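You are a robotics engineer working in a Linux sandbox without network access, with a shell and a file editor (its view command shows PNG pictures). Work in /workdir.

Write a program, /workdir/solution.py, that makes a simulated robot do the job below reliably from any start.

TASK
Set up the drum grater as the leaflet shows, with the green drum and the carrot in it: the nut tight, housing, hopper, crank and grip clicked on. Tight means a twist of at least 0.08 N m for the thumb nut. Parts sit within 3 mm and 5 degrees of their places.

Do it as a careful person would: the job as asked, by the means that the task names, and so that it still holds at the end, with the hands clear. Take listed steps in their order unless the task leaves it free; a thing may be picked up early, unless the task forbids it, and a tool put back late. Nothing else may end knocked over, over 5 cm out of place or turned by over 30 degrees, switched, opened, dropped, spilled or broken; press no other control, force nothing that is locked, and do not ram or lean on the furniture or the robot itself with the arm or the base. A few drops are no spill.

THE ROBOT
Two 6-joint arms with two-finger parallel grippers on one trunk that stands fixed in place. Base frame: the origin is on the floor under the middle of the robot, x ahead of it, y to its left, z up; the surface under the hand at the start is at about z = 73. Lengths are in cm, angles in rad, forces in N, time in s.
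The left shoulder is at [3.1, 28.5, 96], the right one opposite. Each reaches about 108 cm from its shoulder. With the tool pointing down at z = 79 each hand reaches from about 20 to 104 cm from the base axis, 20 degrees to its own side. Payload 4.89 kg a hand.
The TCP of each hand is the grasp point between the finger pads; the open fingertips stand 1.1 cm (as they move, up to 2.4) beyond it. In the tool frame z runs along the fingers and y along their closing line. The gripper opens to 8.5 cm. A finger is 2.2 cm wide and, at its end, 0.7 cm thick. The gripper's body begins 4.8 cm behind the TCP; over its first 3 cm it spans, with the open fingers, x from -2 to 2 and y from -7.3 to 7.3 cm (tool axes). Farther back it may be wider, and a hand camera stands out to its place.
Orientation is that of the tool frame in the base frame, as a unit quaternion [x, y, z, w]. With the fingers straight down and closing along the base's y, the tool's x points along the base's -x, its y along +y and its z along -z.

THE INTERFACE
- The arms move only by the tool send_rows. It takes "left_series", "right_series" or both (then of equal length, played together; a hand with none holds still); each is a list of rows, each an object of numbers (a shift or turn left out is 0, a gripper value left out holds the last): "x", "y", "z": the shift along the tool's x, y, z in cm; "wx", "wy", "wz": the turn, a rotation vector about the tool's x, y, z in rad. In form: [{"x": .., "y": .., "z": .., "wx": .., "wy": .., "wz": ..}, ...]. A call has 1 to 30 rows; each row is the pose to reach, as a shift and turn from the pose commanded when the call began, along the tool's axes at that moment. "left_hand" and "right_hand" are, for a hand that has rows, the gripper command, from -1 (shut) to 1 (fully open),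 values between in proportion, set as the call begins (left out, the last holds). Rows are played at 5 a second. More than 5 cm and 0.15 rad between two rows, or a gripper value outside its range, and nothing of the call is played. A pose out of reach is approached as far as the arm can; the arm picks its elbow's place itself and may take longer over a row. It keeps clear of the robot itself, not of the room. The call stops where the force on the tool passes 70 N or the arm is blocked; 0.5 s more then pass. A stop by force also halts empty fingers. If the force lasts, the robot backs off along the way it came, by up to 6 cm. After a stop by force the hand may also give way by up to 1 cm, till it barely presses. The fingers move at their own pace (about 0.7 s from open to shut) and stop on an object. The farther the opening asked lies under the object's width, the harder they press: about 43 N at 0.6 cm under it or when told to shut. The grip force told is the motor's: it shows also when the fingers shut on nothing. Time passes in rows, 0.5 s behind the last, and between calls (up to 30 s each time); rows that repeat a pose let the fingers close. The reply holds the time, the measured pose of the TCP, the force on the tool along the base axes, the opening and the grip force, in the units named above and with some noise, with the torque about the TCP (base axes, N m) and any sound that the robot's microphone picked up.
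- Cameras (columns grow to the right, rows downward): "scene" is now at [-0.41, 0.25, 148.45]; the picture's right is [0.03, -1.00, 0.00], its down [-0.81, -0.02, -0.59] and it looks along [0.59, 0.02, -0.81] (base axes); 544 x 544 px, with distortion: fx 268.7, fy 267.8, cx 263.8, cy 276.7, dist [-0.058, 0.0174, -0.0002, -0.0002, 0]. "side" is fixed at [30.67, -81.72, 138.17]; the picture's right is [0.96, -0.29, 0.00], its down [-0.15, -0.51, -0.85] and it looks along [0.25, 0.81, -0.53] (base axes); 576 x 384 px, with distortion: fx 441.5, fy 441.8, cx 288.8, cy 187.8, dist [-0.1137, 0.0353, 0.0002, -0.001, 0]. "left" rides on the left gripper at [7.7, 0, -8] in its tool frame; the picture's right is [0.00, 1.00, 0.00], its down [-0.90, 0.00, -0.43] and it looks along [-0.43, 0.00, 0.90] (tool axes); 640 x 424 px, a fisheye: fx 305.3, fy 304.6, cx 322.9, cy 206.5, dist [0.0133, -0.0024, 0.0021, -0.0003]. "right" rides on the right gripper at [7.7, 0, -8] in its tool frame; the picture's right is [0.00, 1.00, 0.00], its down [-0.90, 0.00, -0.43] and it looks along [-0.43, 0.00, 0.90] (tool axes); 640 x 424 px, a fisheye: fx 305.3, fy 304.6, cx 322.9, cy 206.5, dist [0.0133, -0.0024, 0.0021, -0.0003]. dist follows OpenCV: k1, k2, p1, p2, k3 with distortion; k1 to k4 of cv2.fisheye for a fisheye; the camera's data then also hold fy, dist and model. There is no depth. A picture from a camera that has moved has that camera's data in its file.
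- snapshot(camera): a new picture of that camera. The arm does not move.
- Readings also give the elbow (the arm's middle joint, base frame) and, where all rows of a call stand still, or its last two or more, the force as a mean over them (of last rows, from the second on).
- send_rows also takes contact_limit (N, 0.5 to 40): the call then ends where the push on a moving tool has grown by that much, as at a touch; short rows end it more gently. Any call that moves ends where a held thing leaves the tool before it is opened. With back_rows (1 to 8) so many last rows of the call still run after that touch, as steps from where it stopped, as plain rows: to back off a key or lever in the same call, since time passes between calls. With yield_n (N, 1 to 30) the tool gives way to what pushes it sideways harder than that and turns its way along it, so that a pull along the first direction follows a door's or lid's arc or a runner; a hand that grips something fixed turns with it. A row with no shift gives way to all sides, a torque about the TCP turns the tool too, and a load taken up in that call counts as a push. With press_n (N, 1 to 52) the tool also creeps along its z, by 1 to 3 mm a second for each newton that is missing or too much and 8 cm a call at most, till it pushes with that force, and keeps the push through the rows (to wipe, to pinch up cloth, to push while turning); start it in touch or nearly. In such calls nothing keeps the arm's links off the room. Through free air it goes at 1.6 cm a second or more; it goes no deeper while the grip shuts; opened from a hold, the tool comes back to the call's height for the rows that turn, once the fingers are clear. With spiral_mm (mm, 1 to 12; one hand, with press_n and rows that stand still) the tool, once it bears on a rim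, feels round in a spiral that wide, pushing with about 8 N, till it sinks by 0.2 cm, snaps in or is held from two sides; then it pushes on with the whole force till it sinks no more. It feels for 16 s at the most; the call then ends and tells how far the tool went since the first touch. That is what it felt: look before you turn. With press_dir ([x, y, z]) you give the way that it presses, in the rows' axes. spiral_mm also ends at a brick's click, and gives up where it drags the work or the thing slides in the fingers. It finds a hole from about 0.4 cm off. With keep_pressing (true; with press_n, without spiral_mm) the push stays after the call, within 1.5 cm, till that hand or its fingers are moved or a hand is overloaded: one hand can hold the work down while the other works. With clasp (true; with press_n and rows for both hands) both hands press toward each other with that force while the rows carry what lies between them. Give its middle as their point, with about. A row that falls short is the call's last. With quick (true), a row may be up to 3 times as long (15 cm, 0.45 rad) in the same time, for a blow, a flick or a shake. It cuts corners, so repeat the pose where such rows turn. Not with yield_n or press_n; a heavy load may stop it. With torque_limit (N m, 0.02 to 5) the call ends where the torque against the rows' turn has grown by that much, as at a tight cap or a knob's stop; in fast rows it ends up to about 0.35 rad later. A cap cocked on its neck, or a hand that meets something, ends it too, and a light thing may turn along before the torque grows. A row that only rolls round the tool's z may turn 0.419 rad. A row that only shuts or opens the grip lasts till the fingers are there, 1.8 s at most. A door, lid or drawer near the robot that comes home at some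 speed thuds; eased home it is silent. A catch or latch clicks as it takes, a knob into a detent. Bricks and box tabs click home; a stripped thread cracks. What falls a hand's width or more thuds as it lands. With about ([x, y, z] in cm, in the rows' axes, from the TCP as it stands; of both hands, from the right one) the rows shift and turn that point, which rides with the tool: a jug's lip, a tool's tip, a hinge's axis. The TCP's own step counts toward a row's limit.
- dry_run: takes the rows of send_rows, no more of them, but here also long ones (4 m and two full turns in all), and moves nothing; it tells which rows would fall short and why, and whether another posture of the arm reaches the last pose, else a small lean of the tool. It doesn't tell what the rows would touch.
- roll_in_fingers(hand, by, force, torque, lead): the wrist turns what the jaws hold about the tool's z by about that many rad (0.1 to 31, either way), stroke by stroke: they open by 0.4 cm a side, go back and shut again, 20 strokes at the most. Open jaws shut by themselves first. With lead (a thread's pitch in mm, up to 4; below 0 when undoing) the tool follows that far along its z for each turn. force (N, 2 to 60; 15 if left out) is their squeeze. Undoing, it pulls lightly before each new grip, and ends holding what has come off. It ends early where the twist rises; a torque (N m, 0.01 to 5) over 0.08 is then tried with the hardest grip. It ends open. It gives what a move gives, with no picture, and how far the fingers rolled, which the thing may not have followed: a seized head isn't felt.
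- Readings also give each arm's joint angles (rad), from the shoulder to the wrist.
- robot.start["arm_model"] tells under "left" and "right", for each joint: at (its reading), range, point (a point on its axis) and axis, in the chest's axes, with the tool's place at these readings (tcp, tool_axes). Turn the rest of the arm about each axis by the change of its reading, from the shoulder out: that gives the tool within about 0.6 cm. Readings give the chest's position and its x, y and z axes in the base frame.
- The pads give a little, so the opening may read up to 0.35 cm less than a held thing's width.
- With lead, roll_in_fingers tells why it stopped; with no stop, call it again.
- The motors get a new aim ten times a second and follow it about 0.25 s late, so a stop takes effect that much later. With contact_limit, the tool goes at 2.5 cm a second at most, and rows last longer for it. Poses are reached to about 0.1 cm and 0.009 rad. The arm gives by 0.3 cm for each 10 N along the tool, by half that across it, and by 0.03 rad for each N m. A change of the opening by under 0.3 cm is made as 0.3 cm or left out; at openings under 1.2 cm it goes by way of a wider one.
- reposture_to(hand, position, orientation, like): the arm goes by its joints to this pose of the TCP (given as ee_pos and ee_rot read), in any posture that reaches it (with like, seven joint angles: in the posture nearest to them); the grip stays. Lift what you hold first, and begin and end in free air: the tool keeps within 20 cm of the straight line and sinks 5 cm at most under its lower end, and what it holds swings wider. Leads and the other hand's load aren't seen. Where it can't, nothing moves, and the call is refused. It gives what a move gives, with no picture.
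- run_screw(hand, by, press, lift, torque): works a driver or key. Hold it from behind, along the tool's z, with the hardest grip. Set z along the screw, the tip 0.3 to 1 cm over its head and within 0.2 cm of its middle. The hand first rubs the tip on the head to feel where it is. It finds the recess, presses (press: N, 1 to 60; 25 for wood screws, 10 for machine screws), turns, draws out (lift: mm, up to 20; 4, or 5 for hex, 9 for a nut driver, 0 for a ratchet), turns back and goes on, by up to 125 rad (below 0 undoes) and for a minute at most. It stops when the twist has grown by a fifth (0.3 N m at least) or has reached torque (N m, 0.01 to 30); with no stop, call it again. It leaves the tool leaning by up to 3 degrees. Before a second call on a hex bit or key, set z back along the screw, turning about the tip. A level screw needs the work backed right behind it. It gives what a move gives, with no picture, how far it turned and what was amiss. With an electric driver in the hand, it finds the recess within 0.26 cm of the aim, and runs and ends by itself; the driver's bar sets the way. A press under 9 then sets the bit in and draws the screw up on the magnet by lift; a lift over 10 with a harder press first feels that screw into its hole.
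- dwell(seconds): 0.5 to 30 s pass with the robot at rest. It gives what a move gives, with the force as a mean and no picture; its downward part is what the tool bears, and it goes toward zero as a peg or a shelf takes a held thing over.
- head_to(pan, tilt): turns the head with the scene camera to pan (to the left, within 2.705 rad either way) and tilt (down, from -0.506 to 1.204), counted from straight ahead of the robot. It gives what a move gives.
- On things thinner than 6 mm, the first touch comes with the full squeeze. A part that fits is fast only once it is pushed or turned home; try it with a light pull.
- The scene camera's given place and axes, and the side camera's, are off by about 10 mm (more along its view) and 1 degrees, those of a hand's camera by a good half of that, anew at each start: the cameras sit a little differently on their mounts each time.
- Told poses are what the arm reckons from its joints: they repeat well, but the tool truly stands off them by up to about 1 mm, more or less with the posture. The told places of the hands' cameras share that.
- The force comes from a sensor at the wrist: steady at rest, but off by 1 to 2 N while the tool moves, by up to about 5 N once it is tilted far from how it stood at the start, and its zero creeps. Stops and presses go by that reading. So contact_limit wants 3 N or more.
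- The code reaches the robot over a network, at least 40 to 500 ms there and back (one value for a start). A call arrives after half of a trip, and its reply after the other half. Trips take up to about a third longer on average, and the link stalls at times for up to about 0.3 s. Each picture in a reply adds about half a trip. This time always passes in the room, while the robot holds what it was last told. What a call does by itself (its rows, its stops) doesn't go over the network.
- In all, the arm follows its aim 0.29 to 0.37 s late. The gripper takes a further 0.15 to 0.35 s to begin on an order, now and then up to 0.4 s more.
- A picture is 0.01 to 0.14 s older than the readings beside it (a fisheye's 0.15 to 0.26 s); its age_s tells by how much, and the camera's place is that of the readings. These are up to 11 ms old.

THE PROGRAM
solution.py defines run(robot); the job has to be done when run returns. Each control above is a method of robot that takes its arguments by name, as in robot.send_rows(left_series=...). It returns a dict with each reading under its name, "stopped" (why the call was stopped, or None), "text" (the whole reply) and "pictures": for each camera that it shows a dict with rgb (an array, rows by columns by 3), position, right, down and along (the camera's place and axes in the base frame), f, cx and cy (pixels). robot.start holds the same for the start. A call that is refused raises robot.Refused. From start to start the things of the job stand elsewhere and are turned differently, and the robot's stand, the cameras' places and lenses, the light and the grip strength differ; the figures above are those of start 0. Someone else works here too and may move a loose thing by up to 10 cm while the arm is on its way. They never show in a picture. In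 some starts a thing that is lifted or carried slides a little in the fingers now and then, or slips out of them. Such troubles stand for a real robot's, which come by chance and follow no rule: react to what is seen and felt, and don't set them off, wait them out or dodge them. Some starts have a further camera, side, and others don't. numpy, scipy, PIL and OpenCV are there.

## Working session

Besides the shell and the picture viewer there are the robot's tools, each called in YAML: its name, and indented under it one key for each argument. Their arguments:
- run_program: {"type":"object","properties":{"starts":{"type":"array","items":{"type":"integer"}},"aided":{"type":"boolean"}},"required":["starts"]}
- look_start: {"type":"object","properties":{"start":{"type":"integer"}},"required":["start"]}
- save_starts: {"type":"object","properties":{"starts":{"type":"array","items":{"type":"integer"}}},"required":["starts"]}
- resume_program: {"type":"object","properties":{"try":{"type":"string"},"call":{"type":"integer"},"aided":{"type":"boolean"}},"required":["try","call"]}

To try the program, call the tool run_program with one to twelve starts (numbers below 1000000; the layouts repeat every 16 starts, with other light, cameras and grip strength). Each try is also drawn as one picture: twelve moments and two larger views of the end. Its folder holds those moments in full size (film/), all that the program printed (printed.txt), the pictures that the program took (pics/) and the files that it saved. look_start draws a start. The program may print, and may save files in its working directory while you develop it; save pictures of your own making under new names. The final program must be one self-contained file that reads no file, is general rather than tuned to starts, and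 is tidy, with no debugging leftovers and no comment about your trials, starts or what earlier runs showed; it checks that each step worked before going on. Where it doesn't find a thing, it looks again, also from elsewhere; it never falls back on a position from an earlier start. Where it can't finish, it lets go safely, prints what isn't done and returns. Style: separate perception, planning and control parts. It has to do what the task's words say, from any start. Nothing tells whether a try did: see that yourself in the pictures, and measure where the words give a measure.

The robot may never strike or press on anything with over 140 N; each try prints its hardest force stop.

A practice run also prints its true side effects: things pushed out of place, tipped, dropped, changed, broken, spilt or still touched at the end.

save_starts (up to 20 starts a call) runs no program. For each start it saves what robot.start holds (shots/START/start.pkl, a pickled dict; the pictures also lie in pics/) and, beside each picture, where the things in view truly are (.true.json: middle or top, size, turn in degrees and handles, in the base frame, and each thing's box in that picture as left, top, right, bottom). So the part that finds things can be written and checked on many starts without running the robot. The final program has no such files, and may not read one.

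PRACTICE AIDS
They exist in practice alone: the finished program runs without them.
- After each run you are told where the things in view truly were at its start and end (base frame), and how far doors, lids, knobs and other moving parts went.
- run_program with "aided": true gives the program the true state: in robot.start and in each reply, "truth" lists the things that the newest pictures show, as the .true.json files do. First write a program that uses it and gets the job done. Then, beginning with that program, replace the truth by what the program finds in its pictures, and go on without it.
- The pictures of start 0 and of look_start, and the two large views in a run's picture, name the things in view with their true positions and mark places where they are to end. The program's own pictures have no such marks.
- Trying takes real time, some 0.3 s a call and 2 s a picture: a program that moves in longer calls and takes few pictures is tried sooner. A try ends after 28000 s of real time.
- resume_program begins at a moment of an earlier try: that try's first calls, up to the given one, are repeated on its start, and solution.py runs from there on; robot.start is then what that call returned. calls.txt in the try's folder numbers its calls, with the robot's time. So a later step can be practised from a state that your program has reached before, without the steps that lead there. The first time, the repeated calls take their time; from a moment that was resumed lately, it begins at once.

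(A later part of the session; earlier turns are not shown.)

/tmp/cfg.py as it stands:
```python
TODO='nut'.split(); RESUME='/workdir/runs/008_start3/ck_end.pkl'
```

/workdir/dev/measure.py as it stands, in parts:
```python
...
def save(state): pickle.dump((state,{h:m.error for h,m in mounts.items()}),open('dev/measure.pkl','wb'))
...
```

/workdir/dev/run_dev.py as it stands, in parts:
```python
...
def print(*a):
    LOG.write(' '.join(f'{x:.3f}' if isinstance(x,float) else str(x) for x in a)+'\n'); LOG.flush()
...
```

```bash
cd /workdir; cat src/70_survey.py src/80_work.py; cat dev/run_dev.py dev/mk.sh dev/build.sh
```

```text
class Scout:
    """Moves the cameras and tells the world what they find."""

    def __init__(self, body):
        self.body, self.world = body, body.world
        self.views = []

    def look(self, hand, point, distance, heading, slant, without=()):
        """A picture of a point from about this side and this far, or None if the camera cannot get there."""
        world = self.world
        wishes = sorted(itertools.product((0, 12, -12, 25, -25, 45, -45, 70, -70), (0, 8, -8, 16, 26), (0, 3, 7, 12), (0, 40, -40, 90, -90)),
                        key=lambda w: abs(w[0]) / 25 + abs(w[1]) / 10 + w[2] / 4 + abs(w[3]) / 50)
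        tools = np.array([camera_at(point, slanted(heading + h * DEG, slant + s * DEG), distance + d, r * DEG) for h, s, d, r in wishes])
        q = world.arms[hand].solve(tools)
        space = Space(world, hand, without)
        usable = [i for i in np.nonzero(strain(q) < 0.9)[0][:250]]
        tries = 0
        for i in usable:
            if tries < 4 and space.clearance(q[i], world.gaps[hand], world.held[hand])[0] > 1.5:
                tries += 1
                try:
                    self.body.travel(hand, tools[i], without=without)
                except Setback as setback:
                    if str(setback) != 'no free path':
                        raise
                    continue
                return self.body.picture(hand)
        return None

    def heading_from(self, hand, point):
        arm = self.world.arms[hand]
        x, y, _ = point - arm.base * arm.mirror
        return np.arctan2(y, x)

    def find_stand(self):
        """Finds the stand from afar, then sets each camera's mount right by looking at it from several sides."""
        body, world = self.body, self.world
        for hand in HANDS:
            body.park(hand)
        views = []
        spots = list(itertools.product(range(36, 100, 12), range(-48, 49, 12)))
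        for x, y in ((62, 10), (75, 22), (50, 25)):
            for hand, side in zip(HANDS, (1, -1)):
                point = np.array([x, y * side, world.level])
                views += filter(None, [self.look(hand, point, 40, -0.8 * side, 28 * DEG)])
            found = settle('stand', candidates('stand', views, spots, 12, lambda spot: [world.level], count=4), views, prior=UPRIGHT)
            if found and found[0][0] > 0.33:
                break
        else:
            raise Setback('the stand is not to be seen')
        world.poses['stand'] = found[0][1]
        for view in views:
            view.balance(board_points(world.stand))
        self.views = views

    def survey(self):
        """Pictures of the whole work place, and close ones of the stand, which set the cameras' mounts right."""
        body, world = self.body, self.world
        world.poses['pot'] = world.stand @ shift(48, 29, -BOARD_THICK)
        world.poses['leaflet'] = world.stand @ shift(-25, 16, -BOARD_THICK)
        ahead = np.arctan2(world.stand[1, 1], world.stand[0, 1])
        close = []
        for hand, side in zip(HANDS, (-1, 1)):
            body.park(other(hand))
            for x, y in ((31, -13), (31, 10), (10, 12), (10, -14)):
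                point = carry(world.stand, np.array([x * side - 2.0, y, 0]))
                heading = (ahead + self.heading_from(hand, point)) / 2
                self.views += filter(None, [self.look(hand, point, 27, heading, 20 * DEG)])
            point = carry(world.stand, np.array([-3.0, 0, 3]))
            for around, slant, distance in ((-45, 35, 20), (15, 12, 21), (75, 42, 19)):
                close += filter(None, [self.look(hand, point, distance, ahead + side * around * DEG, slant * DEG)])
        self.views += close
        stand = refine(SHAPES['stand'], world.stand, self.views[:2] + close,
                       (10, 8, 6, 5, 4, 3, 3, 2, 2, 1.5, 1.5, 1, 1, 1), UPRIGHT, calibrate=True)
        world.poses['stand'] = refine(SHAPES['stand'], stand, self.views, FINE, UPRIGHT, calibrate=True)

    def take_stock(self):
        """Finds the leaflet and all loose parts."""
        world = self.world
        fit, T = locate_leaflet(world, self.views)
        if fit > LIKELY:
            world.poses['leaflet'] = T
        for name in LOOSE_PARTS:
            fit, T = locate(world, name, self.views, work_spots(world, 6.0))
            if fit > LIKELY:
                world.poses[name] = T
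                if name in RESTING_ON:
                    world.poses[name.split()[-1] + ' rack:' + name] = rack_under(world, name)

    def hunt(self, name, around=None):
        """Searches for a part in new pictures: near where it was last, then everywhere."""
        world = self.world
        world.poses.pop(name, None)
        everywhere = work_spots(world, 6.0)
        rounds = [[carry(world.stand, np.array([x, y, 0.0])) for x in xs for y in (-13, 11)] for xs in ((-33, -12, 8, 29), (-42, -22, -2, 18, 36))]
        if around is not None:
            rounds.insert(0, [around + np.array([x, y, 0]) for x, y in ((-5, 6), (-5, -6), (6, 0))])
        for n, points in enumerate(rounds):
            views = []
            for point in points:
                free = [hand for hand in HANDS if not world.held[hand]]
                hand = min(free, key=lambda h: point[1] * world.arms[h].mirror[1])
                self.body.park(other(hand))
                point = np.array([*point[:2], world.stand[2, 3]])
                views += filter(None, [self.look(hand, point, 27, self.heading_from(hand, point) + 0.5 * (n % 2), 15 * DEG)])
            spots = everywhere[np.linalg.norm(everywhere[:, None] - np.array(points)[:, :2], axis=2).min(axis=1) < 18]
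            fit, T = locate(world, name, views, spots)
            if fit > SURE or fit > LIKELY and n:
                world.poses[name] = T
                return
        raise Setback(f'the {name} is not to be seen')

    def examine(self, hand, name):
        """Measures a loose part from nearby. If it is not there any more, it is searched for."""
        world, shape = self.world, SHAPES[name]
        T = world.poses[name]
        middle = carry(T, shape.centre)
        heading = self.heading_from(hand, middle)
        self.body.park(other(hand))
        views = [self.look(hand, middle, 15 + 0.6 * shape.radius, heading + side * 50 * DEG, 32 * DEG) for side in (-1, 1)]
        views = [view for view in views if view]
        fit, found = locate(world, name, views, [middle[:2]], 3.0, [T, T @ turn(X * np.pi, shape.centre)])
        if fit < LIKELY:
            self.hunt(name, middle)
            raise Setback(f'the {name} was moved')
        world.poses[name] = measure_lying(world, name, found, views)
        return views

    def confirm(self, name, views):
        """Checks by the last of some views that a loose part is still in its place, and measures it by all."""
        world, shape = self.world, SHAPES[name]
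        T = world.poses[name]
        blockers = in_the_way(world.blockers(name), views, carry(T, shape.centre), shape.radius)
        seen = refine(shape, T, views[-1:], FINE, stiffness(0.1, 0.02), blockers)
        if quality(shape, seen, views[-1:], blockers) < 0.3 or not alike(name, T, seen, 0.35, 8 * DEG):
            raise Setback(f'the {name} was moved')
        world.poses[name] = measure_lying(world, name, T, views)

    def measure_held(self, hand, views):
        """Measures how the part lies in the fingers; gives the quality of the fit."""
        world = self.world
        name, expected = world.held[hand]
        shape, tool = SHAPES[name], self.body.tool(hand)
        prior = stiffness((0.12, 0.05, 0.12), (0.012, 0.04, 0.012), tool[:3, :3])
        blockers = in_the_way(world.blockers(name), views, tool[:3, 3], shape.radius)
        T = refine(shape, tool @ expected, views, COARSE, prior, blockers, pivot=inverse(expected)[:3, 3])
        world.held[hand] = name, inverse(tool) @ T
        return quality(shape, T, views, blockers)

    def measure_fitted(self, name, views, prior=None, expected=None, pivot=None):
        """Measures a part of the grater anew; gives the quality of the fit."""
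        world, shape = self.world, SHAPES[name]
        T = world.where(name)
        blockers = in_the_way(world.blockers(name), views, carry(T, shape.centre), shape.radius)
        T = refine(shape, T, views, COARSE[2:], stiffness(0.1, 0.006) if prior is None else prior, blockers, expected, pivot=pivot)
        world.put(name, T)
        return quality(shape, T, views, blockers)


class Worker:
    """Takes parts, sets them down and puts them in their seats."""

    def __init__(self, body, scout):
        self.body, self.scout, self.world = body, scout, body.world

    def grip(self, hand, name, grasp):
        """Shuts the fingers and checks that they stop at the part's width."""
        self.body.rest(hand, 3, opening=0)
        if abs(self.world.gaps[hand] - grasp.width + 0.1) > 0.4:
            raise Setback(f'the fingers missed the {name}')
        self.world.held[hand] = name, inverse(self.body.tool(hand)) @ self.world.poses.pop(name)

    def pick(self, name, hold, views):
        body, world, hand = self.body, self.world, hold.hand
        body.travel(hand, hold.tool @ shift(0, 0, -BACK_OFF), hold.opening)
        self.scout.confirm(name, views + [body.picture(hand)])
        tool = hold.moved_with(name, world.poses[name])
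        body.line(hand, tool @ shift(0, 0, 1 - BACK_OFF))
        if body.line(hand, tool, 0.5, contact_limit=8):
            raise Setback(f'the fingers met something at the {name}')
        self.grip(hand, name, hold.grasp)
        if body.line(hand, shift(0, 0, 4) @ body.tool(hand), 1.5):
            raise Setback(f'the {name} could not be lifted')
        self.scout.measure_held(hand, [body.picture(hand)])

    def let_go(self, hand, opening):
        body, world = self.body, self.world
        name, grasp = world.held[hand]
        world.poses[name], world.held[hand] = body.tool(hand) @ grasp, None
        body.rest(hand, 3, opening)
        body.line(hand, body.tool(hand) @ shift(0, 0, -BACK_OFF), 1.5)

    def tool_for(self, hand, T, like):
        """The tool's pose that puts the held part at a pose, turned as nearly as can be like another."""
        name, grasp = self.world.held[hand]
        return nearest_twin(name, T, like @ grasp) @ inverse(grasp)

    def set_down(self, hold):
        body, hand = self.body, hold.hand
        body.travel(hand, shift(0, 0, 4) @ hold.tool)
        self.scout.measure_held(hand, [body.picture(hand)])
        tool = self.tool_for(hand, hold.part, hold.tool)
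        body.line(hand, shift(0, 0, 0.6) @ tool, 1.5)
        body.line(hand, shift(0, 0, -0.6) @ tool, 0.08, contact_limit=4)
        self.let_go(hand, hold.opening)

    def fetch(self, name):
        """Gets a part into a hand, held so that it can go to its seat; gives the hand."""
        world = self.world
        for _ in range(5):
            cost, take, leave = plan_transfer(world, name, stopping=not world.held['left'])
            if world.held['left'] and cost > 3.5:
                self.release_drum()
                cost, take, leave = plan_transfer(world, name)
            hand = take.hand if take else 'left' if world.poses[name][1, 3] > 0 else 'right'
            planned = world.poses[name]
            views = self.scout.examine(hand, name)
            if not take or not alike(name, planned, world.poses[name], 0.4, 5 * DEG):
                cost, take, leave = plan_transfer(world, name, stopping=not world.held['left'])
            if not take:
                raise Setback(f'no way to take the {name}')
            self.body.park(other(take.hand))
            self.pick(name, take, views)
            if not leave:
                return take.hand, take.grasp
            self.set_down(leave)
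        raise Setback(f'the {name} cannot be held as its seat needs it')

    def release_drum(self):
        self.let_go('left', 7.5)

    def hold_drum(self):
        """Takes the drum, which lies in the housing, by its flange."""
        body, world = self.body, self.world
        if world.held['left']:
            return
        space = Space(world, 'left', ['drum'])
        hold = Site(space, 'drum', world.poses['drum'], X, 0.0, grasps_of('drum')).best()
        body.travel('left', hold.tool @ shift(0, 0, -BACK_OFF), hold.opening)
        body.line('left', hold.tool, 0.5, contact_limit=8)
        self.grip('left', 'drum', hold.grasp)

    def line_up(self, hand, name, grasp):
        """Brings the held part before its seat, measuring both; gives the hold at the seat."""
        body, world, scout, seat = self.body, self.world, self.scout, SEATS[name]
        hold = seat_site(Space(world, hand, making_way=True), name, [grasp]).best()
        if not hold:
            raise Setback(f'no way to bring the {name} to its seat')
        views = []
        for back in (3.0, 0.0):
            way = seat.way(world)
            goal = shift(-way * (seat.lead + STANDOFF + back)) @ self.tool_for(hand, seat.release(world), hold.tool)
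            if views:
                body.line(hand, goal, 1.5)
            else:
                body.travel(hand, goal)
            views.append(body.picture(hand))
            scout.measure_held(hand, views[-1:])
            self.measure_base(name, views)
        return hold

    def measure_base(self, name, views):
        world, scout, base = self.world, self.scout, SEATS[name].base
        scout.measure_fitted('stand' if base == 'stand' else 'housing', views)
        if base in ('drum', 'crank'):
            home = SEATS['drum'].home(world)
            expected = nearest_twin('bush', home, world.where('drum'))
            scout.measure_fitted('drum', views, stiffness((0.15, 0.15, 0.03), (0.003, 0.003, 0.1), home[:3, :3]), expected, Z * 11.0)
        if base == 'crank':
            scout.measure_fitted('crank', views, stiffness(0.1, (0.01, 0.01, 0.1), home[:3, :3]))

    def short_of(self, hand, name):
        """How far the held part still is from where it is to be let go, along its way."""
        seat = SEATS[name]
        return float((seat.release(self.world) - self.world.where(name))[:3, 3] @ seat.way(self.world))

    def insert(self, hand, name, hold):
        body, world, seat = self.body, self.world, SEATS[name]
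        way, tool = seat.way(world), self.tool_for(hand, seat.release(world), hold.tool)
        body.line(hand, shift(-way * (seat.lead + 0.3)) @ tool, 1.0)
        body.rest(hand, 2)
        stopped = body.line(hand, shift(-way * max(seat.lead - 0.8, 0)) @ tool, 0.1, contact_limit=5)
        print(name, 'entry', bool(stopped), self.short_of(hand, name))
        if stopped and self.short_of(hand, name) > 0.3:
            body.press(hand, way, 8, 3, spiral_mm=4)
            print(name, 'spiral', self.short_of(hand, name))
        if not seat.drop:
            stopped = body.line(hand, shift(way * (self.short_of(hand, name) + 0.3)) @ body.tool(hand), 0.2, contact_limit=8)
            print(name, 'in', bool(stopped), self.short_of(hand, name))
            body.rest(hand, 2)
        if seat.clicks:
            body.press(hand, way, 32, 8)
            print(name, 'pressed', self.short_of(hand, name))

    def inspect(self, name):
        body, world, scout = self.body, self.world, self.scout
        hand = 'right'
        middle = carry(world.where(name), SHAPES[name].centre)
        if name == 'drum':
            middle = carry(world.where(name), Z * 10.0)
        if not world.held['left']:
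            body.park('left')
        ahead = np.arctan2(world.stand[1, 1], world.stand[0, 1])
        views = [scout.look(hand, middle, 17, ahead + a * DEG, s * DEG) for a, s in ((10, 55), (75, 55))]
        views = [v for v in views if v]
        fit = scout.measure_fitted(name, views, stiffness(0.3, 0.05))
        home = SEATS[name].home(world)
        T = nearest_twin(name, world.where(name), home)
        print(name, 'inspected', fit, (inverse(home) @ T)[:3, 3], rotation_vector(inverse(home) @ T) / DEG)

    def fit(self, name):
        if self.world.held['left'] and SEATS[name].base not in ('drum', 'crank'):
            self.release_drum()
        hand, grasp = self.fetch(name)
        if SEATS[name].base in ('drum', 'crank'):
            self.hold_drum()
        hold = self.line_up(hand, name, grasp)
        self.insert(hand, name, hold)
        if name != 'drum':
            self.let_go(hand, hold.opening)
        self.inspect(name)


# ---- development harness
import pickle,time,os,sys,traceback
from PIL import Image
np.set_printoptions(precision=3,suppress=True,linewidth=200)
LOG=open('log.txt','w'); _print=print; IMS=[]
def print(*a):
    LOG.write(' '.join(f'{x:.3f}' if isinstance(x,float) else str(x) for x in a)+'\n'); LOG.flush()
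def overlay(view,items,sz=320,pad=25):
    tr=[Trace(s,T,view,3,b) for s,T,b in items]
    px=np.concatenate([t.pixels for t in tr])
    if len(px)==0: return np.zeros((sz,sz,3),np.uint8)
    centre=(px.min(0)+px.max(0))/2; half=(px.max(0)-px.min(0)).max()/2+pad
    k=sz/(2*half); M=np.array([[k,0,sz/2-k*centre[0]],[0,k,sz/2-k*centre[1]]])
    im=cv2.warpAffine(view.rgb,M,(sz,sz),flags=cv2.INTER_CUBIC)
    for t in tr:
        g,f=t.match(1.0)
        for p,q in zip(t.pixels@M[:,:2].T+M[:,2],f):
            cv2.circle(im,(int(p[0]*16),int(p[1]*16)),14,(0,255,0) if q>.25 else (0,90,255),-1,cv2.LINE_AA,4)
    return im[::-1,::-1].copy()
class Proxy:
    def __init__(s,robot): s.r=robot; s.n=0; s.start=robot.start; s.Refused=robot.Refused; s.raw=[]
    def __getattr__(s,k):
        f=getattr(s.r,k)
        def call(**kw):
            r=f(**kw); s.n+=1
            if k=='snapshot':
                s.raw.append((s.n,kw['camera'],r['pictures'][kw['camera']],W.gaps.get(kw['camera']))); print(f'  #{s.n} pic',kw['camera']); return r
            h='left' if ('left_series' in kw or kw.get('hand')=='left') else 'right'
            opts={a:(np.round(b,2) if not isinstance(b,str) else b) for a,b in kw.items() if 'series' not in a}
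            R=W.stand[:3,:3] if 'stand' in W.poses else np.eye(3)
            rows=len(kw.get(h+'_series',[]))
            known={'t','stopped','text','pictures','chest position','chest axes','head pan, tilt','truth'}
            extra={a:b for a,b in r.items() if a not in known and not a.startswith(('left','right','stopped'))}
            print(f'  #{s.n} t{r["t"]:.0f} {k if k!="send_rows" else ""} {h[0]}{rows}',' '.join(f'{a}={b}' for a,b in opts.items()),'F',np.round(np.array(r[h+'_force'])@R,1),'M',np.round(np.array(r[h+'_wrist_torque'])@R,2),'gap',r[h+'_finger_gap'],'P',carry(inverse(W.stand),np.array(r[h+'_ee_pos'])).round(2) if len(opts) and 'stand' in W.poses else '',('LF %s %s'%(np.round(np.array(r['left_force'])@R,1),np.round(np.array(r['left_wrist_torque'])@R,2))) if h=='right' and W.held['left'] and len(opts) else '',(r['stopped'] or '').replace('the force on the tool changed by as much as was asked','TOUCH').split('; the commanded')[0],extra or '')
            if os.path.exists('/workdir/dev/TEXT') and ('spiral_mm' in opts or k!='send_rows'): print('     ',[l for l in r['text'].split('\n') if not l.startswith(('left','right','chest','head','t:'))])
            return r
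        return call
def hook(cls,name,after):
    f=getattr(cls,name)
    def g(self,*a,**k):
        before={n:W.where(n) for n in list(W.poses)+[h[0] for h in W.held.values() if h]}
        r=f(self,*a,**k); after(r,before,*a,**k); return r
    setattr(cls,name,g)
def show(label,name,views,before):
    T=W.where(name); B=nearest_twin(name,before[name],T) if name in before else T; R=W.stand[:3,:3]
    d=offset(B,T,SHAPES[name].centre); bl=in_the_way(W.blockers(name),views,T[:3,3],SHAPES[name].radius+3)
    print(f' {label} {name} im{len(IMS)} q',round(float(quality(SHAPES[name],T,views,bl)),2),'moved',d[:3]@R,(d[3:]@R/DEG).round(1),'at',carry(inverse(W.stand),T[:3,3]).round(2))
    for v in views:
        im=overlay(v,[(SHAPES[name],T,bl)]); cv2.putText(im,f'{len(IMS)} {label} {name}',(3,14),0,.5,(255,255,0),1,cv2.LINE_AA); IMS.append(im)
hook(Scout,'examine',lambda r,b,hand,name:show('examine',name,r,b))
hook(Scout,'confirm',lambda r,b,name,views:show('confirm',name,views[-1:],b))
hook(Scout,'measure_held',lambda r,b,hand,views:show('held',W.held[hand][0],views,b))
hook(Scout,'measure_fitted',lambda r,b,name,views,*a,**k:show('fitted',name,views[-2:] if len(a)==1 else views[-1:],b))
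def checkpoint(tag,proxy,body):
    print(f'== {tag} after call {proxy.n}')
    pickle.dump(dict(world=W,mounts={h:m.error for h,m in body.mounts.items()},n=proxy.n),open(f'ck_{tag}.pkl','wb'))
def finish(proxy,body):
    pickle.dump(dict(raw=proxy.raw,mounts={h:m.error for h,m in body.mounts.items()}),open('raw.pkl','wb'))
    for k in range(0,len(IMS),24):
        ims=IMS[k:k+24]; S=np.zeros((320*-(-len(ims)//6),1920,3),np.uint8)
        for i,m in enumerate(ims): S[i//6*320:i//6*320+320,i%6*320:i%6*320+320]=m
        Image.fromarray(S).save(f'ov{k//24}.png')
def world_state(w): return dict(w.__dict__,arms={h:a.__dict__ for h,a in w.arms.items()})
def checkpoint(tag,proxy,body):
    print(f'== {tag} after call {proxy.n}')
    pickle.dump(dict(world=world_state(W),mounts={h:m.error for h,m in body.mounts.items()},n=proxy.n),open(f'ck_{tag}.pkl','wb'))
def restore(path,proxy):
    D=pickle.load(open(path,'rb')); w=World.__new__(World); w.__dict__.update(D['world']); arms={}
    for h,d in w.arms.items(): arms[h]=Arm.__new__(Arm); arms[h].__dict__.update(d)
    w.arms=arms; body=Body(proxy,w); proxy.n=D['n']
    for h in HANDS: body.mounts[h].error=D['mounts'][h]
    return w,body
def run(robot):
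    global W
    proxy=Proxy(robot); t0=time.time()
    if RESUME: W,body=restore(RESUME,proxy)
    else: W=World(robot.start); body=Body(proxy,W)
    scout=Scout(body); worker=Worker(body,scout)
    try:
        if not RESUME:
            scout.find_stand(); scout.survey(); scout.take_stock()
        for name in TODO:
            checkpoint(name,proxy,body); worker.fit(name)
        checkpoint('end',proxy,body)
    except Exception:
        print(traceback.format_exc()); _print(traceback.format_exc()[-400:])
    finally:
        finish(proxy,body); _print('real',round(time.time()-t0),'cpu',round(time.process_time()))
#!/bin/bash
# usage: mk.sh "bowl housing" [resume checkpoint]
cd /workdir; echo "TODO='$1'.split(); RESUME='$2'" > /tmp/cfg.py; shift; shift; dev/build.sh dev/run_dev.py /tmp/cfg.py "$@"
#!/bin/bash
# usage: build.sh [extra file appended]
cd /workdir; cat src/[0-9]*.py > solution.py; for f in "$@"; do cat $f >> solution.py; done; python3 -m py_compile solution.py
```

View /workdir/runs/009_start3/ov0.png

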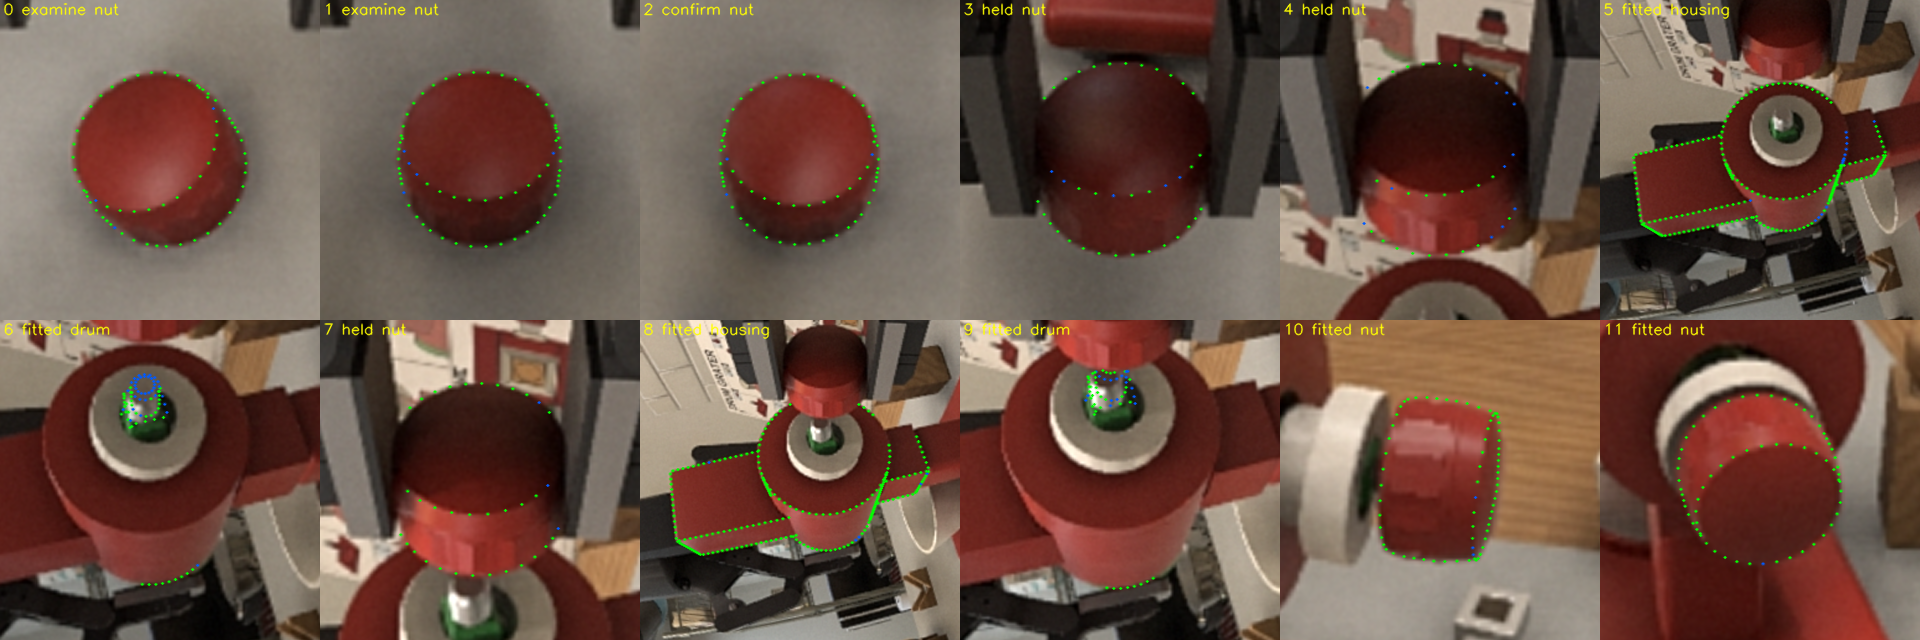

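```bash
cd /workdir; cat runs/008_start3/log.txt | cut -c1-260 | tail -62; tail -45 runs/009_start3/calls.txt | head -12 | cut -c1-200
```

```text
  #132 pic right
 held bush im7 q 0.700 moved [-0.005 -0.036 -0.005] [0.  0.2 0.3] at [ 9.12 -0.11 12.03]
 fitted housing im8 q 0.770 moved [ 0.003 -0.011  0.003] [0.  0.2 0.1] at [-0.42 -0.   12.15]
 fitted drum im9 q 0.590 moved [-0.002 -0.01   0.001] [0.3 0.2 0.1] at [-5.62 -0.   12.06]
  #133 t277  r3  F [-2.8 -2.2  2. ] M [ 0.16 -0.31 -0.23] gap 3.040  
  #134 t279  r2  F [-2.7 -1.6  1.7] M [ 0.15 -0.29 -0.14] gap 3.040  
  #135 t282  r13 contact_limit=5 F [-2.5 -2.3  1.7] M [ 0.16 -0.29 -0.25] gap 3.040  
bush entry False 3.143
  #136 t287  r19 contact_limit=8 F [ 2.9 -0.8  1.9] M [ 0.16 -0.31 -0.29] gap 3.040  
bush in False -0.106
  #137 t288  r2  F [ 2.9 -1.   1.6] M [ 0.16 -0.29 -0.32] gap 3.040  
  #138 t290  r3 right_hand=0.12 F [-3.  -2.1  1.6] M [ 0.16 -0.25 -0.22] gap 4.760  
  #139 t292  r5  F [-3.6 -1.8  1.4] M [ 0.14 -0.22 -0.18] gap 4.760  
  #140 t298  r23  F [-0.7 -0.6  0.7] M [ 0.07 -0.1  -0.06] gap 4.760  
  #141 pic right
  #142 t301  r11  F [-0.3 -0.1 -0. ] M [ 0.06 -0.07  0.01] gap 4.760  
  #143 pic right
 fitted bush im10 q 0.840 moved [ 0.198 -0.045  0.097] [0.  3.3 1.3] at [ 3.32 -0.07 12.16]
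bush inspected 0.837 [-0.14  -0.018  0.093] [-1.062  3.6   -0.   ]
== crank after call 143
  #144 t307  r17  F [-0.4  0.3  0.6] M [-0.04 -0.06 -0.03] gap 4.760  
  #145 pic right
  #146 t310  r14  F [ 0.  -0.2  0.4] M [ 0.04 -0.02  0.01] gap 4.760  
  #147 pic right
 examine crank im12 q 0.640 moved [ 0.029 -0.057  0.032] [ 1.6  0.7 -0.2] at [23.04 -4.42  0.82]
  #148 t314  r8 right_hand=-0.02 F [-0.7  0.4  0.8] M [-0.07  0.01 -0.07] gap 4.160  
  #149 pic right
 confirm crank im14 q 0.800 moved [-0.04   0.017 -0.054] [-0.  0.  0.] at [23.   -4.41  0.77]
  #150 t315  r2  F [-1.7  0.5  0.4] M [-0.09 -0.16 -0.07] gap 4.160  
  #151 t318  r9 contact_limit=8 F [-1.7  0.1  0.5] M [-0.04 -0.13 -0.02] gap 4.160  
  #152 t320  r3 right_hand=-1.0 F [-1.8 -0.2  0.7] M [ 0.02 -0.15  0.01] gap 1.960  
  #153 t321  r4  F [-1.1  0.5 -0.3] M [-0.11 -0.11 -0.09] gap 1.960  
  #154 pic right
 held crank im15 q 0.810 moved [-0.02  -0.026 -0.029] [-0.1  0.3 -0.1] at [22.97 -4.41  4.71]
  #155 t326  r18  F [-0.9 -1.6  0.2] M [ 0.21 -0.17 -0.13] gap 1.960  
  #156 pic right
 held crank im16 q 0.530 moved [ 0.193  0.    -0.157] [ 0.  -2.1  0.1] at [12.23 -0.12 11.79]
 fitted housing im17 q 0.800 moved [ 0.012 -0.01   0.048] [ 0. -0.  0.] at [-0.41 -0.01 12.2 ]
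 fitted drum im18 q 0.000 moved [0.012 0.032 0.109] [-0. -0.  0.] at [-5.61  0.03 12.17]
  #157 t328  r4  F [-1.4 -0.9  0.6] M [ 0.17 -0.24 -0.05] gap 1.960  
  #158 pic right
 held crank im19 q 0.540 moved [ 0.033 -0.009 -0.031] [-0.  -0.3  0.2] at [ 9.22 -0.11 12.08]
 fitted housing im20 q 0.770 moved [-0.005  0.017 -0.   ] [ 0.1 -0.   0. ] at [-0.41  0.01 12.2 ]
 fitted drum im21 q 0.000 moved [-0.004 -0.01  -0.006] [-0.1 -0.   0. ] at [-5.61  0.01 12.16]
  #159 t330  r3  F [-0.7 -1.7  0.8] M [ 0.22 -0.21 -0.17] gap 1.960  
  #160 t331  r2  F [-0.8 -1.7  1.4] M [ 0.22 -0.29 -0.16] gap 1.960  
  #161 t334  r13 contact_limit=5 F [-0.9 -1.2  0.6] M [ 0.2 -0.2 -0.1] gap 1.960  
crank entry False 1.491
  #162 t337  r10 contact_limit=8 F [-0.6 -1.2 -0.1] M [ 0.18 -0.2  -0.09] gap 1.960 stopped in row 10 (right hand): TOUCH 
crank in True 0.214
  #163 t339  r2  F [-0.7 -1.2  0.4] M [ 0.2  -0.25 -0.08] gap 1.960  
  #164 t341  r8 press_n=32 press_dir=[-0.48  0.01  0.88] F [28.  -2.6  2.7] M [ 0.14 -0.49 -0.04] gap 1.960  {'heard': 'pop'}
crank pressed 0.064
  #165 t343  r3 right_hand=-0.16 F [10.8 -4.9  1.8] M [ 0.15 -0.28  0.17] gap 3.770  
  #166 t345  r5  F [-0.8 -1.2  0.8] M [ 0.18 -0.21 -0.11] gap 3.560  
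  #167 t350  r19  F [-1.2 -0.6  1.7] M [ 0.01 -0.17 -0.1 ] gap 3.560  
  #168 pic right
  #169 t354  r14  F [-0.3 -1.2  0.7] M [ 0.19 -0.11 -0.07] gap 3.560  
  #170 pic right
 fitted crank im22 q 0.500 moved [ 0.354 -0.068  0.046] [-1.1 -1.   1.4] at [ 4.6  -0.01 12.15]
crank inspected 0.501 [-0.186 -0.09   0.035] [-1.31  -3.26  -1.088]
== end after call 170
161 333.5 s send_rows
162 335.0 s send_rows
163 336.2 s send_rows
164 338.6 s send_rows
165 340.6 s send_rows
166 342.4 s send_rows
167 347.3 s send_rows
168 347.4 s snapshot
169 351.3 s send_rows
170 351.5 s snapshot
171 358.4 s send_rows
172 358.5 s snapshot
```

```bash
cd /workdir; ls runs/008_start3 runs/008_start3/pics runs/009_start3/film; cat dev/lib.py; cat runs/008_start3/printed.txt | head
```

```text
runs/008_start3:
calls.txt
ck_bush.pkl
ck_crank.pkl
ck_end.pkl
film
film.png
log.txt
ov0.png
pics
printed.txt
raw.pkl
solution.py

runs/008_start3/pics:
144_right.json
144_right.png
146_right.json
146_right.png
148_right.json
148_right.png
151_right.json
151_right.png
156_right.json
156_right.png
158_right.json
158_right.png
161_right.json
161_right.png
171_right.json
171_right.png
173_right.json
173_right.png
176_right.json
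176_right.png
178_right.json
178_right.png
180_right.json
180_right.png
185_right.json
185_right.png
188_right.json
188_right.png
190_right.json
190_right.png
201_right.json
201_right.png
203_right.json
203_right.png

runs/009_start3/film:
00_247s.png
01_260s.png
02_276s.png
03_291s.png
04_310s.png
05_327s.png
06_366s.png
07_388s.png
08_424s.png
09_455s.png
10_479s.png
11_493s.png
import glob,pickle,sys,json,time,os
for _f in sorted(glob.glob('/workdir/src/[0-9]*.py')):
    if _f.split('/')[-1][:2]<=os.environ.get('UPTO','99'): exec(compile(open(_f).read(),_f,'exec'))
from PIL import Image
np.set_printoptions(precision=3,suppress=True,linewidth=200)
def overlay(view,items,sz=380,pad=12,centre=None,half=None):
    tr=[Trace(s,T,view,3) for s,T in items]
    px=np.concatenate([t.pixels for t in tr])
    if centre is None:
        if len(px)==0: return np.zeros((sz,sz,3),np.uint8)
        centre=(px.min(0)+px.max(0))/2; half=(px.max(0)-px.min(0)).max()/2+pad
    k=sz/(2*half)
    M=np.array([[k,0,sz/2-k*centre[0]],[0,k,sz/2-k*centre[1]]])
    im=cv2.warpAffine(view.rgb,M,(sz,sz),flags=cv2.INTER_CUBIC)
    for t in tr:
        g,f=t.match(1.0)
        for p,q in zip(t.pixels@M[:,:2].T+M[:,2],f):
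            cv2.circle(im,(int(p[0]*16),int(p[1]*16)),18,(0,255,0) if q>.25 else (0,90,255),-1,cv2.LINE_AA,4)
    return im[::-1,::-1].copy()
def sheet(ims,path,cols=5):
    h,w=ims[0].shape[:2]; rows=-(-len(ims)//cols)
    W=np.zeros((rows*h,cols*w,3),np.uint8)
    for i,m in enumerate(ims): W[i//cols*h:i//cols*h+h,i%cols*w:i%cols*w+w]=m
    Image.fromarray(W).save(path)
real 195 cpu 10
```

View /workdir/runs/008_start3/ov0.png

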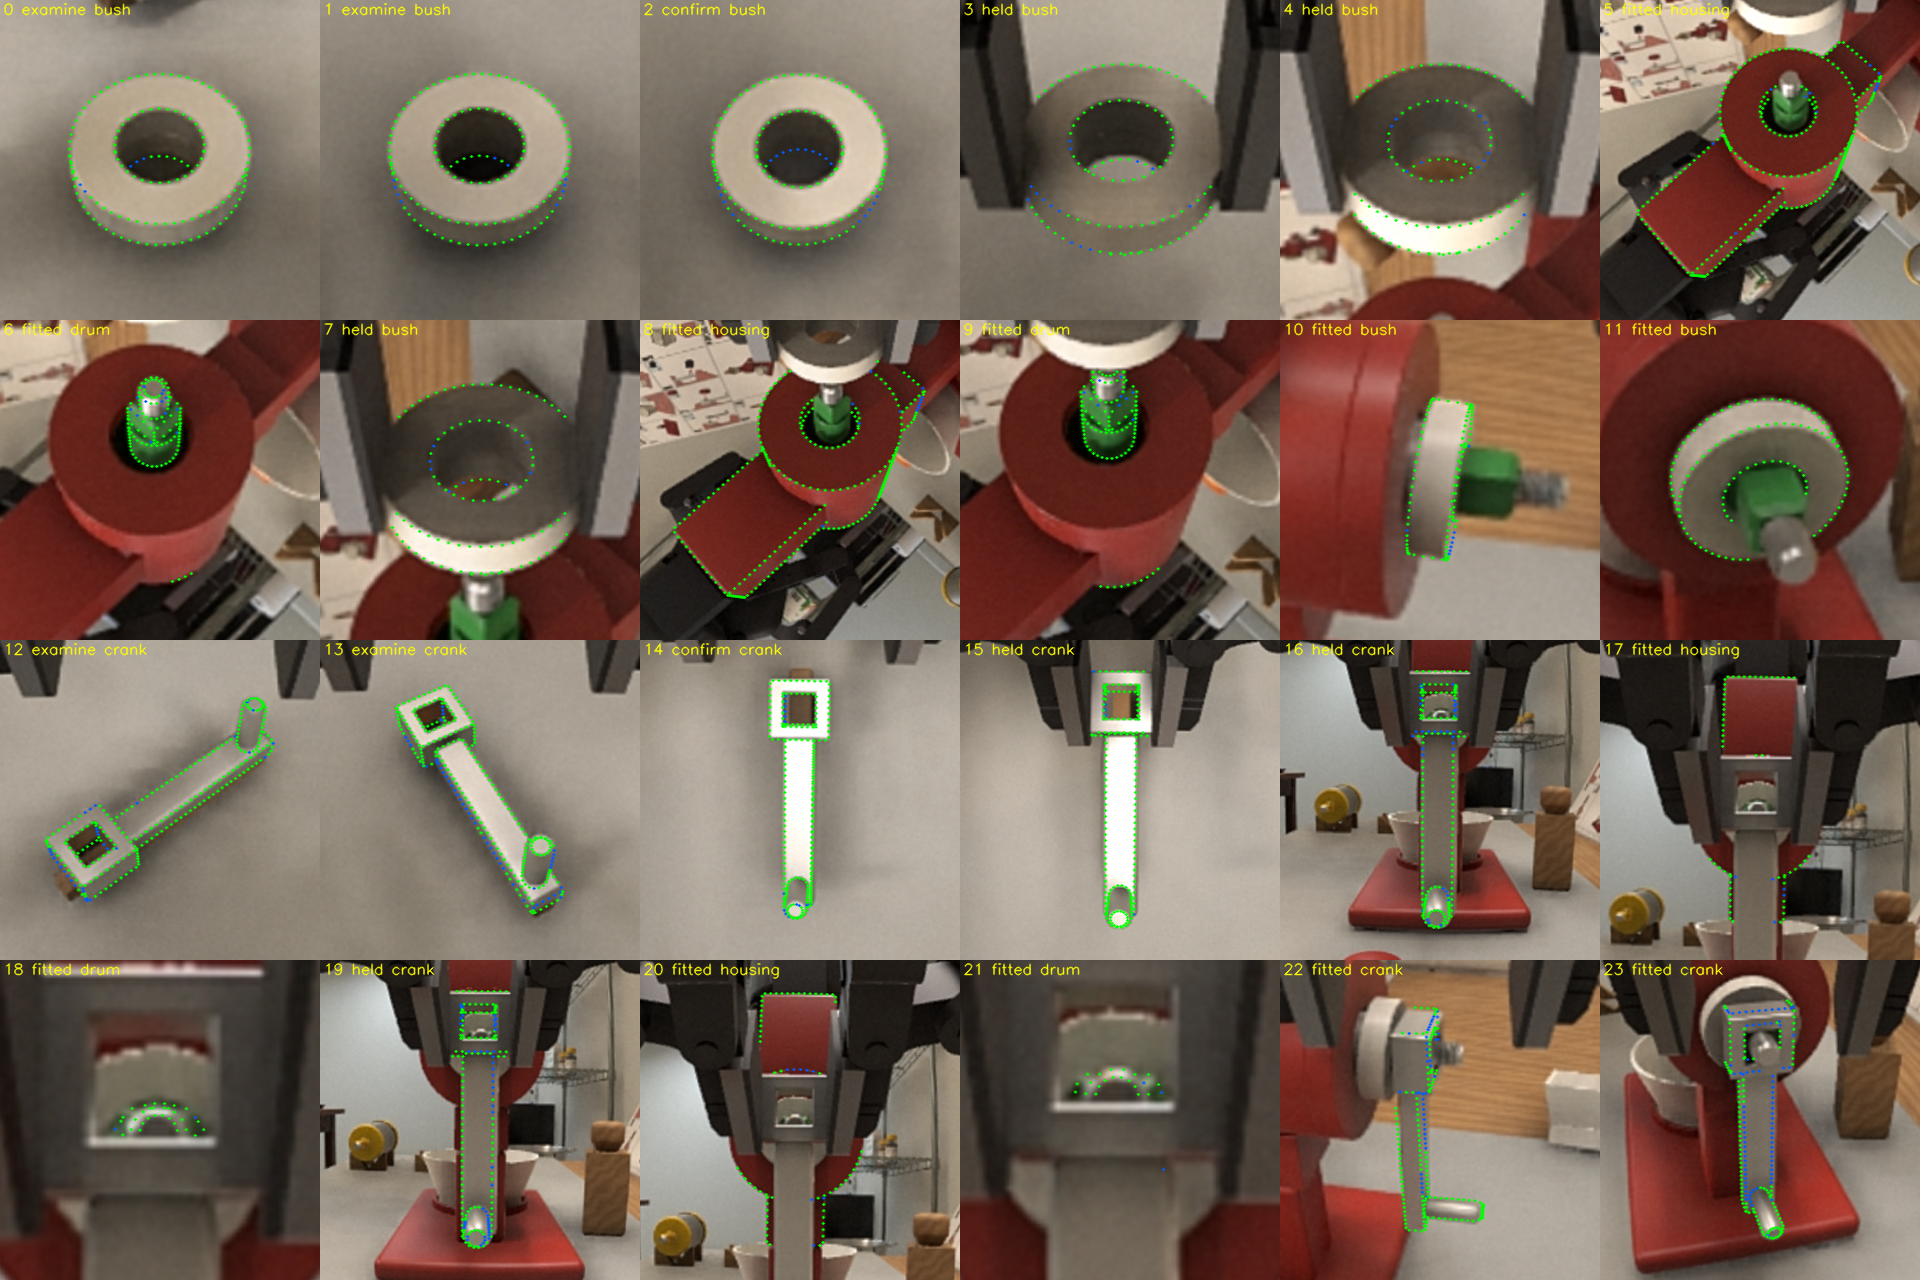

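```bash
cd /workdir; python3 -c "
from PIL import Image
import glob
fs=['runs/009_start3/film/05_327s.png','runs/009_start3/film/06_366s.png','runs/009_start3/pics/205_right.png','runs/009_start3/pics/207_right.png']
ims=[Image.open(f) for f in fs]; print([i.size for i in ims])
W=Image.new('RGB',(1600,1250))
W.paste(ims[0].crop((200,120,400,320)).resize((800,800),Image.BICUBIC),(0,0)); W.paste(ims[1].crop((200,120,400,320)).resize((800,800),Image.BICUBIC),(800,0)); W.paste(ims[2],(0,810)); W.paste(ims[3],(800,810)); W.save('/tmp/a.png')"; diff <(cut -d' ' -f1-4 runs/008_start3/calls.txt) <(cut -d' ' -f1-4 runs/009_start3/calls.txt) | head -30; sed -n 150,170p runs/008_start3/calls.txt; head -3 runs/008_start3/calls.txt
```

```text
[(640, 400), (640, 400), (640, 424), (640, 424)]
136,170c136,205
< 136 286.7 s send_rows
< 137 287.9 s send_rows
< 138 290.3 s send_rows
< 139 292.1 s send_rows
< 140 297.8 s send_rows
< 141 297.9 s snapshot
< 142 301.1 s send_rows
< 143 301.3 s snapshot
< 144 306.6 s send_rows
< 145 306.7 s snapshot
< 146 310.5 s send_rows
< 147 310.7 s snapshot
< 148 313.6 s send_rows
< 149 313.7 s snapshot
< 150 315.0 s send_rows
< 151 317.7 s send_rows
< 152 319.7 s send_rows
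< 153 321.3 s send_rows
< 154 321.4 s snapshot
< 155 326.1 s send_rows
< 156 326.2 s snapshot
< 157 328.0 s send_rows
< 158 328.1 s snapshot
< 159 329.7 s send_rows
< 160 330.9 s send_rows
< 161 334.4 s send_rows
< 162 337.4 s send_rows
< 163 338.7 s send_rows
< 164 341.1 s send_rows
150 315.0 s send_rows
151 317.7 s send_rows
152 319.7 s send_rows
153 321.3 s send_rows
154 321.4 s snapshot
155 326.1 s send_rows
156 326.2 s snapshot
157 328.0 s send_rows
158 328.1 s snapshot
159 329.7 s send_rows
160 330.9 s send_rows
161 334.4 s send_rows
162 337.4 s send_rows
163 338.7 s send_rows
164 341.1 s send_rows
165 343.1 s send_rows
166 344.9 s send_rows
167 349.8 s send_rows
168 349.9 s snapshot
169 353.8 s send_rows
170 354.0 s snapshot
1 3.4 s send_rows
2 5.0 s send_rows
3 7.9 s send_rows
```

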